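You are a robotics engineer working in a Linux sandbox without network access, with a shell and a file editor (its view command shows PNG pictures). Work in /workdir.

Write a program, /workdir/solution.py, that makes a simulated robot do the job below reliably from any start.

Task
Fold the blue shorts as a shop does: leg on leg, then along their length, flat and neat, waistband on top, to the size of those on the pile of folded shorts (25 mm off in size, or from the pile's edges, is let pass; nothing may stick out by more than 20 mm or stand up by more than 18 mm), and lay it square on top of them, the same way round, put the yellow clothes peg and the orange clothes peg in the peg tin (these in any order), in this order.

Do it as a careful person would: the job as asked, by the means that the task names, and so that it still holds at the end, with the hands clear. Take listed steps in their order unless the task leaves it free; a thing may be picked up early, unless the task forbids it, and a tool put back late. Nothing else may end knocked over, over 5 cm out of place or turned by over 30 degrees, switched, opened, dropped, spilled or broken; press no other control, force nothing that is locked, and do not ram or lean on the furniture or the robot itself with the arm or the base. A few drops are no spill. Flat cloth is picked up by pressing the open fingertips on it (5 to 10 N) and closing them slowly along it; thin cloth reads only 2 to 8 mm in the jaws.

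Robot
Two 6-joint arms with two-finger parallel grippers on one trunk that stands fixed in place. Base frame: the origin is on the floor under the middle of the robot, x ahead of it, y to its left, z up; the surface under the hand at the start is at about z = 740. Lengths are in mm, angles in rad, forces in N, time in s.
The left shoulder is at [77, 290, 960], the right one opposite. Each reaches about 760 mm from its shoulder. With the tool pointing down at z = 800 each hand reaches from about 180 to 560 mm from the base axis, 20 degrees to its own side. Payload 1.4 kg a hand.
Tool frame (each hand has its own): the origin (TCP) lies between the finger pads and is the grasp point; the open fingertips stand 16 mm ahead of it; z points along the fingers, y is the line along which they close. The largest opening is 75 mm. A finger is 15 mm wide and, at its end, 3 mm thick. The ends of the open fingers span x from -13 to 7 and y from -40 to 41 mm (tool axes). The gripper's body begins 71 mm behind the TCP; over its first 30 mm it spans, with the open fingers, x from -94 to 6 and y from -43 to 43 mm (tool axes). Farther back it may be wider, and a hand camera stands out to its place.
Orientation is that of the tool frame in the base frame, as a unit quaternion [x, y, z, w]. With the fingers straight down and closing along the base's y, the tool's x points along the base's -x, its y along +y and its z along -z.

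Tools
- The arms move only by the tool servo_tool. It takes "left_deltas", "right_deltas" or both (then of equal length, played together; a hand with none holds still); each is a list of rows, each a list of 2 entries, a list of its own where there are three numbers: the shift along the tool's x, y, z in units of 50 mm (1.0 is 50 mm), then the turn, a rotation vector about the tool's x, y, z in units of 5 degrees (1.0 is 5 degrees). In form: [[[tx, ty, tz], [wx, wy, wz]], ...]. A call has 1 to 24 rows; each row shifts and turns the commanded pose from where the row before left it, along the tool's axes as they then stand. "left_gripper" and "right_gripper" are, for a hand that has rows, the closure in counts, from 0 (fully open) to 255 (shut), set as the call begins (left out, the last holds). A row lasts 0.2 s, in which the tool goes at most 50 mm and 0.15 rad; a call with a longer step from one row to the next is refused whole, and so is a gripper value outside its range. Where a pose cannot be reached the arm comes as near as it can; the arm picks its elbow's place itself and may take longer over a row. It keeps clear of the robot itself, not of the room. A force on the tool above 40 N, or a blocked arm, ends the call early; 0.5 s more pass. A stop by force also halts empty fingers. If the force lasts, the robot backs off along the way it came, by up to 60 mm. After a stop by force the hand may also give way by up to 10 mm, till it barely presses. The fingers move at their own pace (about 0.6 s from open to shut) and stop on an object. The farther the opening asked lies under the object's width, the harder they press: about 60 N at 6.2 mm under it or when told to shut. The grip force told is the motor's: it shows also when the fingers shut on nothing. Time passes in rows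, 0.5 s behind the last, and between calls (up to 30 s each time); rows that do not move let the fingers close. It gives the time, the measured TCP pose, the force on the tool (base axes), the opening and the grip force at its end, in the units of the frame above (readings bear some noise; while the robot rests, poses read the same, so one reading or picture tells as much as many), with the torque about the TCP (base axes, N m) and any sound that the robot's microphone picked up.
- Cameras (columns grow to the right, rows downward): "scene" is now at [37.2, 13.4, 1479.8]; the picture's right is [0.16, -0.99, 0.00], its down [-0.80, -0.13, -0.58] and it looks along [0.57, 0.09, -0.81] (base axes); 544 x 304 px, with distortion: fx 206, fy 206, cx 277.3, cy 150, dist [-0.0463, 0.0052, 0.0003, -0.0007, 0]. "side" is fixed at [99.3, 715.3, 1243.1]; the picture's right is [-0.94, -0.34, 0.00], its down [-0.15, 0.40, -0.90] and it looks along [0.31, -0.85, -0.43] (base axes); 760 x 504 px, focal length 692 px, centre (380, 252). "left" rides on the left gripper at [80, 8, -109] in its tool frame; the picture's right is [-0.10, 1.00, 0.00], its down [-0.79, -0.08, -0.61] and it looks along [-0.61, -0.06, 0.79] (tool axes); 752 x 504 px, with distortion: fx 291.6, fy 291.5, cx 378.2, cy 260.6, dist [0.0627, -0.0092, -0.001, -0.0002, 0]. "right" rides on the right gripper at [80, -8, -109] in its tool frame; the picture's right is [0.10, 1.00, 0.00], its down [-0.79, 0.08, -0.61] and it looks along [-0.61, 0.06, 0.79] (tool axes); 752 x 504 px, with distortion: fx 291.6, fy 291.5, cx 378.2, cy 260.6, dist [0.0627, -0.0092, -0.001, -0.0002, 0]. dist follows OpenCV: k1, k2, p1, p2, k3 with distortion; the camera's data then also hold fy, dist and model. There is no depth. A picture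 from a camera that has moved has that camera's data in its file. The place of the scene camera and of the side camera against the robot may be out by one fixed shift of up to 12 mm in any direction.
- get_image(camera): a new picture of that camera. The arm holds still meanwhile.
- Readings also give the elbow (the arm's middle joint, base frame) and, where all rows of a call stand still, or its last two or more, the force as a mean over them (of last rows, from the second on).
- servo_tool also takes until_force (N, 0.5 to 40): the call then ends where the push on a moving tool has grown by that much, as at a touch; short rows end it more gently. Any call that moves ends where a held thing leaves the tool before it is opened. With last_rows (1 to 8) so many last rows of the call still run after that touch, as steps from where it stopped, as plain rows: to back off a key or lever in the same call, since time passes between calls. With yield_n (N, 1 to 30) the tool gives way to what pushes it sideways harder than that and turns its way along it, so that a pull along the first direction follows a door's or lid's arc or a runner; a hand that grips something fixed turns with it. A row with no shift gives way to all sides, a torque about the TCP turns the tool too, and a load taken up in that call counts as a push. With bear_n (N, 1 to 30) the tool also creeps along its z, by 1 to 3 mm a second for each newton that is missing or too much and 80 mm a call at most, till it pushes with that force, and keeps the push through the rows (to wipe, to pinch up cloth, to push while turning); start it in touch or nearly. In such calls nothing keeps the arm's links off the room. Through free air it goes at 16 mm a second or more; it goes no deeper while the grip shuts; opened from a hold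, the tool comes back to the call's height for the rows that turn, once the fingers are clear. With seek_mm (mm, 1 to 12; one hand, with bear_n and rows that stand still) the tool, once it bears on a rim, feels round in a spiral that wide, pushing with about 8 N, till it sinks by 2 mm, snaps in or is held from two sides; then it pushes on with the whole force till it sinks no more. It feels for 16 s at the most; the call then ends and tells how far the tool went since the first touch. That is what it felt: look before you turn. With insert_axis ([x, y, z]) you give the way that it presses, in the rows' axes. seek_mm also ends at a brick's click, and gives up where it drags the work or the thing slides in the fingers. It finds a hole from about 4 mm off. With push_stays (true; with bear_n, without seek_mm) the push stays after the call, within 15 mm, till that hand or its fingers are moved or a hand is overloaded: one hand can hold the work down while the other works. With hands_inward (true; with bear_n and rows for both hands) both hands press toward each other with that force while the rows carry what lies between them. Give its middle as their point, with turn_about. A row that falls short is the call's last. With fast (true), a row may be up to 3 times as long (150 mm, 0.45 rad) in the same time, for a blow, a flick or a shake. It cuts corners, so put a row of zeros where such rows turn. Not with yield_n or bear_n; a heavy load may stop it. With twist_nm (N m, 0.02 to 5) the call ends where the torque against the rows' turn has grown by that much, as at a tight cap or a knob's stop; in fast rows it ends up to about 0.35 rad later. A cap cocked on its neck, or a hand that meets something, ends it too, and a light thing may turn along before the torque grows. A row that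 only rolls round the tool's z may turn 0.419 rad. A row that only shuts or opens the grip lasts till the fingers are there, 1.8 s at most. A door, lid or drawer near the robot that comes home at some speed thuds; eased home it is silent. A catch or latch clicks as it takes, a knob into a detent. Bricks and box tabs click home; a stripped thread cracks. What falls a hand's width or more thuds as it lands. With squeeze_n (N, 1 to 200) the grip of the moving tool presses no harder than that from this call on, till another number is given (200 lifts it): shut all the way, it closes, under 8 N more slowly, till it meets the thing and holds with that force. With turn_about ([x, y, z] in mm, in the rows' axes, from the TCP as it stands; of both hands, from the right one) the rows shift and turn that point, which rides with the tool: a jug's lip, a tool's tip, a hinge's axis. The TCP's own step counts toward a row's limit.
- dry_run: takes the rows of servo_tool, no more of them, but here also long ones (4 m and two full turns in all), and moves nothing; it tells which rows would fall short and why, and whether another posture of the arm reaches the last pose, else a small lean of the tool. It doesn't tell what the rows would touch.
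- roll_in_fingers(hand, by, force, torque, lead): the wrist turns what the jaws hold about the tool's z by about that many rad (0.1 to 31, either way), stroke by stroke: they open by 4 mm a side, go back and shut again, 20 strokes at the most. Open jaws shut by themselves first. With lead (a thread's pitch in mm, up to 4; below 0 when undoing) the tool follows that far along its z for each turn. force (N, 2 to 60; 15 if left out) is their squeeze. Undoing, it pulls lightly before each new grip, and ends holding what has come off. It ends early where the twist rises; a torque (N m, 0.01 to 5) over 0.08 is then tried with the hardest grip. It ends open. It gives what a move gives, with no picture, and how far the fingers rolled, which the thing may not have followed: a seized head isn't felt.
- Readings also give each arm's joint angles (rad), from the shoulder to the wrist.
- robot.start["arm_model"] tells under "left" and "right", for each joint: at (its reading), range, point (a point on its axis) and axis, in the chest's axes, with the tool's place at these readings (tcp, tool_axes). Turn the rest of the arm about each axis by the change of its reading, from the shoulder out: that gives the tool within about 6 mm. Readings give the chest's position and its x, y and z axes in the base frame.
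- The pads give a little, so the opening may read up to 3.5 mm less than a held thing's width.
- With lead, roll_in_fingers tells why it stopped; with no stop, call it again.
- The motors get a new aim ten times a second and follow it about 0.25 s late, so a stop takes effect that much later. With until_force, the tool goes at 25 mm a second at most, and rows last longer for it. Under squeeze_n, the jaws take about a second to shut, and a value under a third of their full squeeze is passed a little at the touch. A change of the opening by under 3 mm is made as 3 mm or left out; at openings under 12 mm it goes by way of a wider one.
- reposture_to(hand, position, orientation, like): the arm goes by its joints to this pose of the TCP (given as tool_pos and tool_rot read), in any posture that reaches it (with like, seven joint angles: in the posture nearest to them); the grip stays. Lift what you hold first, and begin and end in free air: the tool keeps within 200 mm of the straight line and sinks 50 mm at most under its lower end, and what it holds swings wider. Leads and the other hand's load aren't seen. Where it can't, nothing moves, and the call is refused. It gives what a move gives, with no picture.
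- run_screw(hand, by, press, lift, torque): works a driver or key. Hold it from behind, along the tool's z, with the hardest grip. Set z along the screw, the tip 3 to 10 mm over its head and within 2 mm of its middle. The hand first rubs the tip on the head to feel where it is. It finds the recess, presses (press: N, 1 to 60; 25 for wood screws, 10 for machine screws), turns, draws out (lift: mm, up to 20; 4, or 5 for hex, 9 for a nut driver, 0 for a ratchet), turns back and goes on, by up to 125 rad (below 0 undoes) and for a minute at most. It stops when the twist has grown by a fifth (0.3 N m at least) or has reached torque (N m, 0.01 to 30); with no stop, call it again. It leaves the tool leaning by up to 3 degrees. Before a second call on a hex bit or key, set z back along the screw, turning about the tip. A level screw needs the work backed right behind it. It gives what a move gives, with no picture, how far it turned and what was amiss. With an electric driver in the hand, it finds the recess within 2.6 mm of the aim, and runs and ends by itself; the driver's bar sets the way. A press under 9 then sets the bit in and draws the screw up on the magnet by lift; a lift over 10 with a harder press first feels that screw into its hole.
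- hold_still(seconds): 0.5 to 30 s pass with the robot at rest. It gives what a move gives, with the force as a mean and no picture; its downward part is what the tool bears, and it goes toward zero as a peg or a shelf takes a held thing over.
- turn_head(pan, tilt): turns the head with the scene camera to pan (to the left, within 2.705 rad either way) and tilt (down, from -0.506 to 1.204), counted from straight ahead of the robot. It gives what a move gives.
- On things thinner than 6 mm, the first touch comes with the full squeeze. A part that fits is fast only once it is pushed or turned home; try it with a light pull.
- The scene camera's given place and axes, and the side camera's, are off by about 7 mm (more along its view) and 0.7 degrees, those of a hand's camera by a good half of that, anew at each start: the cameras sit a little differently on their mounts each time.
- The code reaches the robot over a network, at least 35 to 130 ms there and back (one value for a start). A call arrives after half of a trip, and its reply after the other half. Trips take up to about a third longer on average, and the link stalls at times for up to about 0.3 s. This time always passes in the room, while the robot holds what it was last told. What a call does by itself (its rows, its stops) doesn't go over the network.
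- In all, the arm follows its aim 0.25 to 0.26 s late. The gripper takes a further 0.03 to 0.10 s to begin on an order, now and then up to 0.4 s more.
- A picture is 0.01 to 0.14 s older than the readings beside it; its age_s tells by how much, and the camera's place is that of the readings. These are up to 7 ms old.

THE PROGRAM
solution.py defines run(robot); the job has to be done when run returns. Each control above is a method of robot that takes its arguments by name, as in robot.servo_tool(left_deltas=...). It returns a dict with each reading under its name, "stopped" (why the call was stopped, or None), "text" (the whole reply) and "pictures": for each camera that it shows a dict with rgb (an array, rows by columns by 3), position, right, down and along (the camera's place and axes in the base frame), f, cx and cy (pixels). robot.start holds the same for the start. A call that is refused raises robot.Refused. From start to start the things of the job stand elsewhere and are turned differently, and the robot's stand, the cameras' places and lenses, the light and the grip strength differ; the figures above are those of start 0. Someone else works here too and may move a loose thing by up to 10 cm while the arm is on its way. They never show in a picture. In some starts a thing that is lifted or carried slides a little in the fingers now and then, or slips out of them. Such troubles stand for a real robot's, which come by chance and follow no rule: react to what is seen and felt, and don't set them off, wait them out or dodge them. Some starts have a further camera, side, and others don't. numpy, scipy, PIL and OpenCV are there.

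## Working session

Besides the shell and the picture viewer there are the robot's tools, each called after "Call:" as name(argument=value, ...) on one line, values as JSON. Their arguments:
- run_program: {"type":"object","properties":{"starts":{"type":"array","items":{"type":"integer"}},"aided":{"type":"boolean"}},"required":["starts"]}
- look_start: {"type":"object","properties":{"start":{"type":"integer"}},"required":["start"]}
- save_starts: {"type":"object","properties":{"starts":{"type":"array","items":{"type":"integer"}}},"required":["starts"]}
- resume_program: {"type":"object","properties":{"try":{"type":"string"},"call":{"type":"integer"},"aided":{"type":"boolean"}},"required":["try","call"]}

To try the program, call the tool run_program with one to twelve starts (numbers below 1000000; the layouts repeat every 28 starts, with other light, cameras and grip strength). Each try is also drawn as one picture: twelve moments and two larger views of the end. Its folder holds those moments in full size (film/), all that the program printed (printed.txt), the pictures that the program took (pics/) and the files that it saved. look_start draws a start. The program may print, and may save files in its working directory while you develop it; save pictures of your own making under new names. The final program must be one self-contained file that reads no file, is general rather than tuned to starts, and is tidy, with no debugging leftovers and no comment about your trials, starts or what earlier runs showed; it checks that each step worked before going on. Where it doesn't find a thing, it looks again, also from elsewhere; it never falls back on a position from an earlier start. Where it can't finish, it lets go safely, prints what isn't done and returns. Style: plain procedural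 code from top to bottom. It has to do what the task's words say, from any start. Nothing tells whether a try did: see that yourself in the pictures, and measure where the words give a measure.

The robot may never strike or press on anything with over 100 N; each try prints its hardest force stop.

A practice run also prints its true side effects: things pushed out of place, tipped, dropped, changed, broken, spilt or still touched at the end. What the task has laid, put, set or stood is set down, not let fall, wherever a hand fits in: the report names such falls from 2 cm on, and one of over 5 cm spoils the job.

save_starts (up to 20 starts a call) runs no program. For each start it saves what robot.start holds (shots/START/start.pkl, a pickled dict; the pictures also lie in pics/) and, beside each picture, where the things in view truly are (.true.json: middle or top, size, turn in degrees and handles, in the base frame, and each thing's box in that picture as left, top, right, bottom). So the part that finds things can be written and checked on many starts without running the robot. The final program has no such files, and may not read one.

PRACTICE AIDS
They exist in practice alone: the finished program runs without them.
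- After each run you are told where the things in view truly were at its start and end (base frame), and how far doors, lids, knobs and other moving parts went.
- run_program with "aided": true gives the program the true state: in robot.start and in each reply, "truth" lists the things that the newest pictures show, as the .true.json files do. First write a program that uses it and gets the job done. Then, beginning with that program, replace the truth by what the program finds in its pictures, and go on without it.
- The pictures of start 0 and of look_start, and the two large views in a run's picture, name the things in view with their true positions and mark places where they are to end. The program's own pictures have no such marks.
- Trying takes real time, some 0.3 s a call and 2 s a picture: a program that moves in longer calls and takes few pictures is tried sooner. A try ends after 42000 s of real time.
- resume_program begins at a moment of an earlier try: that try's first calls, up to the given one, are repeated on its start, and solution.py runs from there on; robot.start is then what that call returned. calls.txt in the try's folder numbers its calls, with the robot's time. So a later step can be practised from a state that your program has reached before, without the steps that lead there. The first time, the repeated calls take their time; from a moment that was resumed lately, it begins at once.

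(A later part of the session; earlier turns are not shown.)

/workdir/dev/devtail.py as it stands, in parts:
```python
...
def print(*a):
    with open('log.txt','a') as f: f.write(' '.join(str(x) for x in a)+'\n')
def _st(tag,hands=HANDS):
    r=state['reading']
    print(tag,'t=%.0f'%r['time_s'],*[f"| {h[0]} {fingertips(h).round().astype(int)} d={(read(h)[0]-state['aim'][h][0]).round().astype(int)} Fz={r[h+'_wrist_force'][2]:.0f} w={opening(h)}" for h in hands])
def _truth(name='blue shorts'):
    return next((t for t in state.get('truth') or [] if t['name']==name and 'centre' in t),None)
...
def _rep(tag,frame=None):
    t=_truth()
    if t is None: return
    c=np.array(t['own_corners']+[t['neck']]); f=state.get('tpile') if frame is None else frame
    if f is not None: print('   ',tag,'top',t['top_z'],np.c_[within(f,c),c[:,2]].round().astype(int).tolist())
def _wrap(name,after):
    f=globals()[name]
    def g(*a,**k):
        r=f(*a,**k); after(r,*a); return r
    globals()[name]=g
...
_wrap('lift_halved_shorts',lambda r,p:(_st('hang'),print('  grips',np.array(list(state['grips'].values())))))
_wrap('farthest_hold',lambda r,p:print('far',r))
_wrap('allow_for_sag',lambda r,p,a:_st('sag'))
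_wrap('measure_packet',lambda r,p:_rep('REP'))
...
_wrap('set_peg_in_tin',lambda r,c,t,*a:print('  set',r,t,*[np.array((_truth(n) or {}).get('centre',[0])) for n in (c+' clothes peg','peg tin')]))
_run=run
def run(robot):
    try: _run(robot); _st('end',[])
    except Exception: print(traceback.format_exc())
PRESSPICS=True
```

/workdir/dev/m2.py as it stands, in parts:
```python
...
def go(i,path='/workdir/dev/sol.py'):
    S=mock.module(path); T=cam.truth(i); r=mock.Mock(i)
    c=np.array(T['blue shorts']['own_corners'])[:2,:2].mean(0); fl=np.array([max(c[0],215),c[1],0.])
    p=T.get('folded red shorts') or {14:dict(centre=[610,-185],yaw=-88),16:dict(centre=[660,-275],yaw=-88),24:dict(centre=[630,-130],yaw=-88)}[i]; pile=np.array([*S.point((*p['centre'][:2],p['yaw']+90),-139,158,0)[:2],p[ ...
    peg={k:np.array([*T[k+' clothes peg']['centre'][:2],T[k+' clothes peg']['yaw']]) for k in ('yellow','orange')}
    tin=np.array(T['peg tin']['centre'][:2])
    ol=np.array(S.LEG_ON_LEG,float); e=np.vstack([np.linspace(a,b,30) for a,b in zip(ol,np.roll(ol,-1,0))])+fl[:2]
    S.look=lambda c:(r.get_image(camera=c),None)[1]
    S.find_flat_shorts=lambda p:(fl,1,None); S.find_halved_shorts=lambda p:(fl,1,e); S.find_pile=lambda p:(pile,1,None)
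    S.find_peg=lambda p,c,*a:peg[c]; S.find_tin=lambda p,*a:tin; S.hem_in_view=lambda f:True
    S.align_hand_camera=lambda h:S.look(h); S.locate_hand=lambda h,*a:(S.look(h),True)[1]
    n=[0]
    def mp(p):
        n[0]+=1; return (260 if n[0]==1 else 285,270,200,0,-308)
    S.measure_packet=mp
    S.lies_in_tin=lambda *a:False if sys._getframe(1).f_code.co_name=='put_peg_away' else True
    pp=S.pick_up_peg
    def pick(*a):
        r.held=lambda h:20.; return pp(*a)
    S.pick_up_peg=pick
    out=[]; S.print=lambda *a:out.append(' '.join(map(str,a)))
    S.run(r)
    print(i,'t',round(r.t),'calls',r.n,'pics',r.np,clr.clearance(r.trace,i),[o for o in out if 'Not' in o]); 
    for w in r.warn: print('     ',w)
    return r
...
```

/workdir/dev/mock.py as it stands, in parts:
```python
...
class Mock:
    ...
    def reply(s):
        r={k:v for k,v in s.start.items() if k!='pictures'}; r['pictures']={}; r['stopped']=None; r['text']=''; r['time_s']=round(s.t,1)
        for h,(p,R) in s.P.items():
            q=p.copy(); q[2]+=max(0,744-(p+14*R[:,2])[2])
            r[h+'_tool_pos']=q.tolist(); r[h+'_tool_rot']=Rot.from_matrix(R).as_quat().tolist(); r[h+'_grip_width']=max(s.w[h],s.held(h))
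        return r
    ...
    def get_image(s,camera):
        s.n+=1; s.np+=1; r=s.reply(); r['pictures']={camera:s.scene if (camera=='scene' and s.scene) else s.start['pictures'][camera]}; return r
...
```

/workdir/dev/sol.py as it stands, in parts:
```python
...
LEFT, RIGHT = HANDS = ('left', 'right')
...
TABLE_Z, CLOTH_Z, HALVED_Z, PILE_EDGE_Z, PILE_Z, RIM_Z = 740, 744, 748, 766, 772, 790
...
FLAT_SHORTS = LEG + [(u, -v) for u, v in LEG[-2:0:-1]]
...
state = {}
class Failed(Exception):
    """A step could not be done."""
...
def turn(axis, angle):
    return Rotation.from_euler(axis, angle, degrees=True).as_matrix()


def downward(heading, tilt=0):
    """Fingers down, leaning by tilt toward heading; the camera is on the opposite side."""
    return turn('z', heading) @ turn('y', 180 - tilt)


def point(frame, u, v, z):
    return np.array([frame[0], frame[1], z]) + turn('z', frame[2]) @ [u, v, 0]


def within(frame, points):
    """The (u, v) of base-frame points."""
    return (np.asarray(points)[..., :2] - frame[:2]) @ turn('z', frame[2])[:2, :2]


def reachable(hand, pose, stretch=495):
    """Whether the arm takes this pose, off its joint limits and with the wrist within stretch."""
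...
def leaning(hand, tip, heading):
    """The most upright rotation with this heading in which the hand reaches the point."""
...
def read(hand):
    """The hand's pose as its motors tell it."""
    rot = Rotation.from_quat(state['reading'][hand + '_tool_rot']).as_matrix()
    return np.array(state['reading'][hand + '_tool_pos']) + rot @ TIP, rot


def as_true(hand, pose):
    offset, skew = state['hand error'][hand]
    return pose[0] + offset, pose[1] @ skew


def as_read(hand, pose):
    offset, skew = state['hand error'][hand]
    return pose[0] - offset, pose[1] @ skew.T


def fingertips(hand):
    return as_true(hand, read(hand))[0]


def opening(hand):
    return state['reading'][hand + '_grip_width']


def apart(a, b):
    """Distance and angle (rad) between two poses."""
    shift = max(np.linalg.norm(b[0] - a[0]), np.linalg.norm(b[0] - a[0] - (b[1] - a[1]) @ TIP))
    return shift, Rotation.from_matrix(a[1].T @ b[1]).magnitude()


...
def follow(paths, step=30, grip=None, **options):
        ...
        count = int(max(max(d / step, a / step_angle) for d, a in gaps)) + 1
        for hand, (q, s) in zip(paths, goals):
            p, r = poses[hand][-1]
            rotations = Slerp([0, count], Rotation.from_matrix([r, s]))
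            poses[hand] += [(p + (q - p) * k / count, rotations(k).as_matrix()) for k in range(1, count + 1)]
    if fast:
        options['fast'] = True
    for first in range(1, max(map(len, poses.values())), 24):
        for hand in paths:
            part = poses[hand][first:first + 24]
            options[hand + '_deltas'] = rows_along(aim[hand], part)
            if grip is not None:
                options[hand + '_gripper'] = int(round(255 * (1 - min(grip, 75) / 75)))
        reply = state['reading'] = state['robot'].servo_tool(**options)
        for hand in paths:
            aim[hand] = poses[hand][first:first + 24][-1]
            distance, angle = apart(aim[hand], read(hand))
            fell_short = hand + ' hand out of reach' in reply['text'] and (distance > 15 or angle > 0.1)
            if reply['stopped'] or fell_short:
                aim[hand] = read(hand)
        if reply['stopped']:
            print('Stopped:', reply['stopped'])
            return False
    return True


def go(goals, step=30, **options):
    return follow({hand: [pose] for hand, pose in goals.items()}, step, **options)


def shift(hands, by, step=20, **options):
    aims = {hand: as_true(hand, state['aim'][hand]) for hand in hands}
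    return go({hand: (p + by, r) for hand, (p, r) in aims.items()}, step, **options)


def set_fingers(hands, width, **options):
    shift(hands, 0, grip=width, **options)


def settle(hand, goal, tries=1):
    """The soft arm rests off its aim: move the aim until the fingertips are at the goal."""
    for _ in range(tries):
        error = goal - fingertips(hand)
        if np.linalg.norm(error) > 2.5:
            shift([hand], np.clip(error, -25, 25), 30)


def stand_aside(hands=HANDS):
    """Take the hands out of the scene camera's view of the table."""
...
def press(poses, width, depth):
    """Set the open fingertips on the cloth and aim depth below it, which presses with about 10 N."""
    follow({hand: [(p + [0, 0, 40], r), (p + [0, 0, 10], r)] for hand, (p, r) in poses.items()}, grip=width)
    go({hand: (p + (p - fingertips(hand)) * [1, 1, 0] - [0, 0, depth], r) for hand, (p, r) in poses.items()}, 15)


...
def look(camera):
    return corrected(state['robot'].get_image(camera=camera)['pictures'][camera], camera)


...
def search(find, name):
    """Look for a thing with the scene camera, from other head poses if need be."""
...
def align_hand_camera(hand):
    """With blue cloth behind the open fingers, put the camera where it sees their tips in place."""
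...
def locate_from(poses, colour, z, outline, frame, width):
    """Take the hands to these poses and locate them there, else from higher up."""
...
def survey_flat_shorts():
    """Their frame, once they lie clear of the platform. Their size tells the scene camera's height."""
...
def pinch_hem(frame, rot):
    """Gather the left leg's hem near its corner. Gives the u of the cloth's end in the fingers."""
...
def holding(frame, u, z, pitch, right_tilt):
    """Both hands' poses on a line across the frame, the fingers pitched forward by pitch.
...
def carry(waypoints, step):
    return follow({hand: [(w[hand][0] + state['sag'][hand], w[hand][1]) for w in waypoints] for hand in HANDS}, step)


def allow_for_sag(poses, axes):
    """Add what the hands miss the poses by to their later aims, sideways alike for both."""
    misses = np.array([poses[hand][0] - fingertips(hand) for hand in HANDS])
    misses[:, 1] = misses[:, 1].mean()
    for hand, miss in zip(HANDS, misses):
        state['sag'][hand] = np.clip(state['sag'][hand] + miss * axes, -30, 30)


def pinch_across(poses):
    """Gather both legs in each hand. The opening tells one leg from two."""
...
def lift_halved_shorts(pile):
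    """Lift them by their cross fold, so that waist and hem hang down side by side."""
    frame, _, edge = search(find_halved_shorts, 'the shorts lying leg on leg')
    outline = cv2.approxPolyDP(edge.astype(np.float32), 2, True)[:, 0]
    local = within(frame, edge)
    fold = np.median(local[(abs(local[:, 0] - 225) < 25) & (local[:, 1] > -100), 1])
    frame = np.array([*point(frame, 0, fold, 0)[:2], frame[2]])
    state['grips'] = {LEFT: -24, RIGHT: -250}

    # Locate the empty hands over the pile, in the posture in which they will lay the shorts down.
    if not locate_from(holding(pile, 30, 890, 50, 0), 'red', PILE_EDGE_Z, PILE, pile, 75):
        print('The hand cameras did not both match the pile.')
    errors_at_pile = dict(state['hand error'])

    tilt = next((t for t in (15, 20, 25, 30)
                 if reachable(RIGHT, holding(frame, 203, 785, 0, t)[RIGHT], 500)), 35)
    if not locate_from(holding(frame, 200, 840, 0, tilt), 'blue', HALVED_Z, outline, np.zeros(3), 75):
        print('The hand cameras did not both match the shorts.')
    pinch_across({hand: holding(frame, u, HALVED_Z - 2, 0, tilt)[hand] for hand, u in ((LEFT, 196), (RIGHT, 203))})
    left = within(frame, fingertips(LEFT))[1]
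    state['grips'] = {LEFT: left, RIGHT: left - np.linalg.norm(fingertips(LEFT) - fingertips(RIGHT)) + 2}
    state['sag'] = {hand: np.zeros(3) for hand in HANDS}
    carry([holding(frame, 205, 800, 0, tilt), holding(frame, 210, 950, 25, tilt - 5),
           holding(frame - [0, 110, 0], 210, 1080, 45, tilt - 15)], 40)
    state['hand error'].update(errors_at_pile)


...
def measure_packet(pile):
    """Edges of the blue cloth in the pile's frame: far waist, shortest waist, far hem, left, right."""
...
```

```bash
cd /workdir/dev; python - <<'EOF'
s=open('sol.py').read()
old=s[s.index("        for hand in paths:\n            aim[hand] = poses[hand][first:first + 24][-1]"):s.index("        if reply['stopped']:\n            print('Stopped")]
new='''        for hand in paths:
            aim[hand] = poses[hand][first:first + 24][-1]
            distance, angle = apart(aim[hand], read(hand))
            if reply['stopped'] or 'out of reach' in reply['text'] and (distance > 30 or angle > 0.1):
                aim[hand] = read(hand)
'''
s=s.replace(old,new)
s=s.replace("""    pinch_across({hand: holding(frame, u, HALVED_Z - 2, 0, tilt)[hand] for hand, u in ((LEFT, 196), (RIGHT, 203))})""",
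"""    pinch_across(holding(frame, 190, HALVED_Z - 2, 0, tilt))""")
s=s.replace("def allow_for_sag(","""def over_pile(pile, u, z, pitch, right_tilt=-8):
    \"\"\"Holding poses within the left arm's reach: it pitches more if need be, else u is cut short.\"\"\"
    for u in np.arange(u, u - 300, -4):
        for left_pitch in np.arange(pitch, 91, 5):
            tip, rot = holding(pile, u, z, left_pitch, 0)[LEFT]
            if reachable(LEFT, as_read(LEFT, (tip + state['sag'][LEFT], rot)), 506):
                return {LEFT: (tip, rot), RIGHT: holding(pile, u, z, pitch, right_tilt)[RIGHT]}
    raise Failed('the pile is out of reach')


def allow_for_sag(""")
s=s.replace("""    if not locate_from(holding(pile, 30, 890, 50, 0),""","""    if not locate_from(over_pile(pile, 20, 890, 50, 0),""")
s=s.replace("""    state['grips'] = {LEFT: -24, RIGHT: -250}
""","""    state['grips'] = {LEFT: -24, RIGHT: -250}
    state['sag'] = {hand: np.zeros(3) for hand in HANDS}
""")
s=s.replace("""    state['sag'] = {hand: np.zeros(3) for hand in HANDS}
    carry([holding(frame, 205, 800, 0, tilt), holding(frame, 210, 950, 25, tilt - 5),
           holding(frame - [0, 110, 0], 210, 1080, 45, tilt - 15)], 40)""","""    carry([holding(frame, 192, 800, 0, tilt), holding(frame, 200, 950, 25, tilt - 5),
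           holding(frame - [0, 110, 0], 200, 1090, 45, tilt - 15)], 40)""")
open('sol.py','w').write(s)

t=open('devtail.py').read()
t=t.replace("_run=run\n","""_follow=follow
def follow(*a,**k):
    t0=state['reading']['time_s']; r=_follow(*a,**k); x=state['reading']['text']
    if 'out of reach' in x: print('   !!',x[max(0,x.find('out of reach')-12):][:230].split('\\n')[0],[np.round(apart(state['aim'][h],read(h)),2).tolist() for h in HANDS])
    return r
_run=run
""").replace("PRESSPICS=True","PRESSPICS=False").replace("_wrap('farthest_hold',lambda r,p:print('far',r))\n","")
open('devtail.py','w').write(t)
EOF
cat > e11.py <<'EOF'


# ---- experiment
THROWS={'A':[(-37,358),(-163,359),(-216,362),(-124,363),(-28,324),(-2,212),(-17,79),(-34,72)],
        'B':[(-56,361),(-129,337),(-258,356),(-165,352),(-53,359),(-5,238),(-11,104),(-45,72)],
        'C':[(-195,322),(-123,336),(-29,337),(-152,344),(-195,349),(-117,368),(-54,343),(-2,223),(-13,90),(-23,77)],
        'D':[(-279,335),(-151,355),(-28,336),(-2,230),(-14,97),(-25,77)]}
def KEY(n,salt=0): return (int(abs(state['robot'].start['pictures']['scene']['position'][0])*1000)//(1+7*salt))%n
def fold_leg_on_leg():
    frame = survey_flat_shorts()
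    heading = frame[2]
    tilt = next((t for t in (0, 10, 15, 20, 25)
                 if reachable(LEFT, (point(frame, 45, -300, 790), downward(heading - 90, t)), 500)), 30)
    go({LEFT: (point(frame, 70, 170, 820), downward(heading))}, 100, grip=40)
    set_fingers([LEFT], 40)
    align_hand_camera(LEFT)
    errors = []
    for v, rot in ((-295, downward(heading - 90, tilt)), (285, downward(heading + 90, tilt))):
        go({LEFT: (point(frame, 50, 0, 850), downward(heading))}, 100)
        if not locate_from({LEFT: (point(frame, 35, v, 805), rot)}, 'blue', CLOTH_Z, FLAT_SHORTS, frame, 40):
            raise Failed('the hand camera does not see the hem where it should be')
        errors.append(state['hand error'][LEFT])
    state['camera error']['scene'][:2] -= (errors[0][0] + errors[1][0])[:2] / 2
    u = pinch_hem(frame, downward(heading + 90, tilt))
    end = point(frame, u, -within(frame, fingertips(LEFT))[1] - 6, CLOTH_Z + 12)
    state['hand error'][LEFT] = errors[0]
    start = as_true(LEFT, state['aim'][LEFT])[0]
    arc = []
    for s in np.linspace(0, 1, 25)[1:]:
        tip = start + (end - start) * s + turn('z', heading) @ [80 * np.sin(np.pi * s) ** 0.8, 0, 0]
        tip[2] = CLOTH_Z + np.interp(s, [0, 0.04, 0.1, 0.17, 0.25, 0.42, 0.93, 1], [0, 36, 59, 69, 69, 56, 51, 23])
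        arc.append((tip, downward(heading + 90 - 180 * min(1, 2 * s) ** 0.8, tilt * abs(2 * s - 1))))
    follow({LEFT: arc}, 149)
    V=KEY(4); print('EAR',V)
    if V>=2: go({LEFT:(arc[-1][0]-[4,0,0],turn('y',-35)@arc[-1][1])}); end=end-[6,0,0]
    settle(LEFT, end, 2); _st('down',[LEFT]); look('left'); _rep('held',np.array([*frame[:2],0]))
    set_fingers([LEFT], 30); look('left'); _rep('open',np.array([*frame[:2],0]))
    if V==0: shift([LEFT],np.array([-50,0,2]),15)
    if V==1: shift([LEFT],np.array([-10,0,8]),15); shift([LEFT],np.array([-40,0,0]),15)
    if V==3: shift([LEFT],np.array([-45,0,5]),15)
    _st('swept',[LEFT])
    shift([LEFT], np.array([-25*(V==2), 0, 50])); look('left'); _rep('ear',np.array([*frame[:2],0]))
    go({LEFT: (np.array([330, 200, 950.0]), downward(-40, 10))}, 100)
    stand_aside()
def pitch_at(h): return np.interp(h,[50,70,200,300],[62,70,85,90])
def throw(pile,rows,far):
    ready=over_pile(pile,far+rows[0][0],PILE_Z+rows[0][1],90)
    carry([ready],40); carry([ready]*3,40); allow_for_sag(ready,[0,1,1]); carry([ready]*5,40)
    P=[over_pile(pile,far+du,PILE_Z+h,pitch_at(h)) for du,h in rows]
    t=state['reading']['time_s']; carry(P[1:],149); print('  us',[round(within(pile,p[LEFT][0])[0]) for p in P],'dt %.2f'%(state['reading']['time_s']-t-0.2*len(P[1:])))
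def _hands(pile): return [np.r_[within(pile,fingertips(h)),fingertips(h)[2]].round().astype(int).tolist() for h in HANDS],[opening(h) for h in HANDS]
def fold_onto_pile():
    pile = search(find_pile, 'the pile of folded shorts')[0]
    lift_halved_shorts(pile)
    far=min(within(pile,over_pile(pile,200,962,85)[LEFT][0])[0],120); print('far',round(far))
    if KEY(3,1)==0:
        rows=[(x,max(h,360)) for x,h in THROWS['A'][:5]] if KEY(2,2) else [(-200,360),(-120,360),(-40,360)]
        print('FREE',rows); throw(pile,rows,far); t0=state['reading']['time_s']
        for k in range(9):
            r=state['robot'].get_image(camera='scene'); state['truth']=r['truth']; state['reading']=dict(state['reading'],**{a:b for a,b in r.items() if 'tool_' in a})
            _rep('%.2f age %.2f %s'%(r['time_s']-t0,r['pictures']['scene'].get('age_s',-1),_hands(pile)[0]),pile)
    k=KEY(4,3)
    for name in ('ABCD'*2)[k:k+4]:
        if min(map(opening, HANDS)) < 1: print('slipped'); break
        print('THROW',name); throw(pile,THROWS[name],far); look('scene'); print('  ',*_hands(pile)); _rep('LAND',pile)
        near=over_pile(pile,20,806,50); carry([near],20); allow_for_sag(near,[1,1,0.5]); look('scene'); print('  ',*_hands(pile)); _rep('NEAR',pile)
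        if name!=('ABCD'*2)[k+3]:
            state['sag']={h:s*[0,1,1] for h,s in state['sag'].items()}
            carry([over_pile(pile,min(50,far-35),900,70),over_pile(pile,min(60,far-40),1080,85)],35)
    down = over_pile(pile, 12, PILE_Z + 13, 48, 5)
    carry([down], 15); allow_for_sag(down, [1, 1, 0.5]); carry([down], 15); print('  ',*_hands(pile))
    set_fingers(HANDS, 22)
    shift(HANDS, turn('z', pile[2]) @ [-45, 0, 55], 15)
    shift(HANDS, np.array([-30, 0, 90]), 45)
    stand_aside()
    print(measure_packet(pile))
    def others(): print('   pile',[(_truth(n) or {}).get('centre') for n in ('folded red shorts','folded beige shorts')])
    others()
    for spot,hd,by in (((150,-130),0,(35,0,0)),((125,-170),0,(0,-30,0))):
        s=point(pile,*spot,790); r=leaning(RIGHT,s+[40,0,30],hd); go({RIGHT:(s+[-30,0,110],r)},100)
        press({RIGHT:(s,r)},50,6); shift([RIGHT],turn('z',pile[2])@by,12); _st('slid',[RIGHT]); shift([RIGHT],np.array([0,0,90]),30); stand_aside([RIGHT])
        print(measure_packet(pile)); others()
def put_peg_away(*a): return False
EOF
cat sol.py devtail.py e11.py > ../solution.py
cat > m3.py <<'EOF'
import sys,os,m2
os.makedirs('/tmp/mock',exist_ok=True); os.chdir('/tmp/mock')
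for i in map(int,sys.argv[1:]): m2.go(i,'/workdir/solution.py')
EOF
sed -i "s/    S.run(r)/    S.state['tpile']=pile; S.run(r); [print(o) for o in out if 'Traceback' in o or os.environ.get('V')]/" m2.py; python m3.py 10 11 16 26 20 3 17 6; V=1 python m3.py 10 | grep -v '^ *\(true\|locate\)' | head -60
```

```text
10 t 106 calls 94 pics 22 {'post': (104, 49, 'c'), 'stand': (54, 77, 'c')} ['Not done: the blue shorts folded square on the pile', 'Not done: the yellow peg in the tin', 'Not done: the orange peg in the tin']
11 t 106 calls 94 pics 22 {'post': (118, 93, 'b'), 'stand': (50, 80, 'c')} ['Not done: the blue shorts folded square on the pile', 'Not done: the yellow peg in the tin', 'Not done: the orange peg in the tin']
16 t 104 calls 93 pics 22 {'post': (114, 48, 'c'), 'stand': (47, 76, 'c')} ['Not done: the blue shorts folded square on the pile', 'Not done: the yellow peg in the tin', 'Not done: the orange peg in the tin']
26 t 105 calls 94 pics 22 {'post': (132, 93, 'b'), 'stand': (66, 80, 'c')} ['Not done: the blue shorts folded square on the pile', 'Not done: the yellow peg in the tin', 'Not done: the orange peg in the tin']
20 t 105 calls 93 pics 22 {'post': (94, 64, 'c'), 'stand': (56, 79, 'c')} ['Not done: the blue shorts folded square on the pile', 'Not done: the yellow peg in the tin', 'Not done: the orange peg in the tin']
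3 t 104 calls 93 pics 22 {'post': (99, 64, 'c'), 'stand': (54, 79, 'c')} ['Not done: the blue shorts folded square on the pile', 'Not done: the yellow peg in the tin', 'Not done: the orange peg in the tin']
17 t 105 calls 93 pics 22 {'post': (99, 56, 'c'), 'stand': (46, 79, 'c')} ['Not done: the blue shorts folded square on the pile', 'Not done: the yellow peg in the tin', 'Not done: the orange peg in the tin']
6 t 104 calls 93 pics 22 {'post': (124, 92, 'b'), 'stand': (50, 79, 'c')} ['Not done: the blue shorts folded square on the pile', 'Not done: the yellow peg in the tin', 'Not done: the orange peg in the tin']
flat [315. 160.   0.]
press t=15 | l [335 440 744] d=[ 0  0 17] Fz=0 w=40.0
pinch t=16 | l [335 440 744] d=[ 0  0 17] Fz=0 w=7.0
EAR 0
down t=23 | l [ 351 -126  756] d=[0 0 0] Fz=0 w=7.0
swept t=26 | l [ 301 -126  758] d=[0 0 0] Fz=0 w=30.0
press t=38 | l [505 136 744] d=[ 0  0 20] Fz=0 w=75.0 | r [505 -90 744] d=[ 0  0 20] Fz=0 w=75.0
pinch t=39 | l [505 136 744] d=[ 0  0 20] Fz=0 w=7.0 | r [505 -90 744] d=[ 0  0 20] Fz=0 w=7.0
hang t=42 | l [ 515   26 1090] d=[0 0 0] Fz=0 w=7.0 | r [ 515 -198 1090] d=[0 0 0] Fz=0 w=7.0
  grips [ -24. -248.]
far 120
THROW A
sag t=45 | l [ 620 -174 1130] d=[0 0 0] Fz=0 w=7.0 | r [ 632 -398 1130] d=[0 0 0] Fz=0 w=7.0
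  us [83, -43, -96, -4, 92, 118, 103, 86] dt 0.60
   [[86, -24, 844], [86, -248, 844]] [7.0, 7.0]
sag t=50 | l [ 557 -177  806] d=[0 0 0] Fz=0 w=7.0 | r [ 569 -401  806] d=[0 0 0] Fz=0 w=7.0
   [[20, -24, 806], [20, -248, 806]] [7.0, 7.0]
THROW B
sag t=55 | l [ 601 -175 1133] d=[0 0 0] Fz=0 w=7.0 | r [ 613 -399 1133] d=[0 0 0] Fz=0 w=7.0
  us [64, -9, -138, -45, 67, 115, 109, 75] dt 0.60
   [[75, -24, 844], [75, -248, 844]] [7.0, 7.0]
sag t=60 | l [ 557 -177  806] d=[0 0 0] Fz=0 w=7.0 | r [ 569 -401  806] d=[0 0 0] Fz=0 w=7.0
   [[20, -24, 806], [20, -248, 806]] [7.0, 7.0]
THROW C
sag t=65 | l [ 462 -182 1094] d=[0 0 0] Fz=0 w=7.0 | r [ 474 -406 1094] d=[0 0 0] Fz=0 w=7.0
  us [-75, -3, 91, -32, -75, 3, 66, 118, 107, 97] dt 0.60
   [[97, -24, 849], [97, -248, 849]] [7.0, 7.0]
sag t=70 | l [ 557 -177  806] d=[0 0 0] Fz=0 w=7.0 | r [ 569 -401  806] d=[0 0 0] Fz=0 w=7.0
   [[20, -24, 806], [20, -248, 806]] [7.0, 7.0]
THROW D
sag t=76 | l [ 378 -187 1107] d=[0 0 0] Fz=0 w=7.0 | r [ 390 -410 1107] d=[0 0 0] Fz=0 w=7.0
  us [-159, -31, 92, 118, 106, 95] dt 0.60
   [[95, -24, 849], [95, -248, 849]] [7.0, 7.0]
sag t=81 | l [ 557 -177  806] d=[0 0 0] Fz=0 w=7.0 | r [ 569 -401  806] d=[0 0 0] Fz=0 w=7.0
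   [[20, -24, 806], [20, -248, 806]] [7.0, 7.0]
sag t=82 | l [ 549 -178  785] d=[0 0 0] Fz=0 w=7.0 | r [ 561 -402  785] d=[0 0 0] Fz=0 w=7.0
   [[12, -24, 785], [12, -248, 785]] [7.0, 7.0]
(260, 270, 200, 0, -308)
   pile [None, None]
press t=93 | r [ 693 -276  784] d=[0 0 0] Fz=0 w=50.00000000000001
slid t=94 | r [ 727 -275  784] d=[0 0 0] Fz=0 w=50.00000000000001
(285, 270, 200, 0, -308)
   pile [None, None]
press t=101 | r [ 670 -318  784] d=[0 0 0] Fz=0 w=50.00000000000001
slid t=103 | r [ 671 -348  784] d=[0 0 0] Fz=0 w=50.00000000000001
(285, 270, 200, 0, -308)
   pile [None, None]
Not done: the blue shorts folded square on the pile
Not done: the yellow peg in the tin
Not done: the orange peg in the tin
end t=106
10 t 106 calls 94 pics 22 {'post': (104, 49, 'c'), 'stand': (54, 77, 'c')} ['Not done: the blue shorts folded square on the pile', 'Not done: the yellow peg in the tin', 'Not done: the orange peg in the tin']
```

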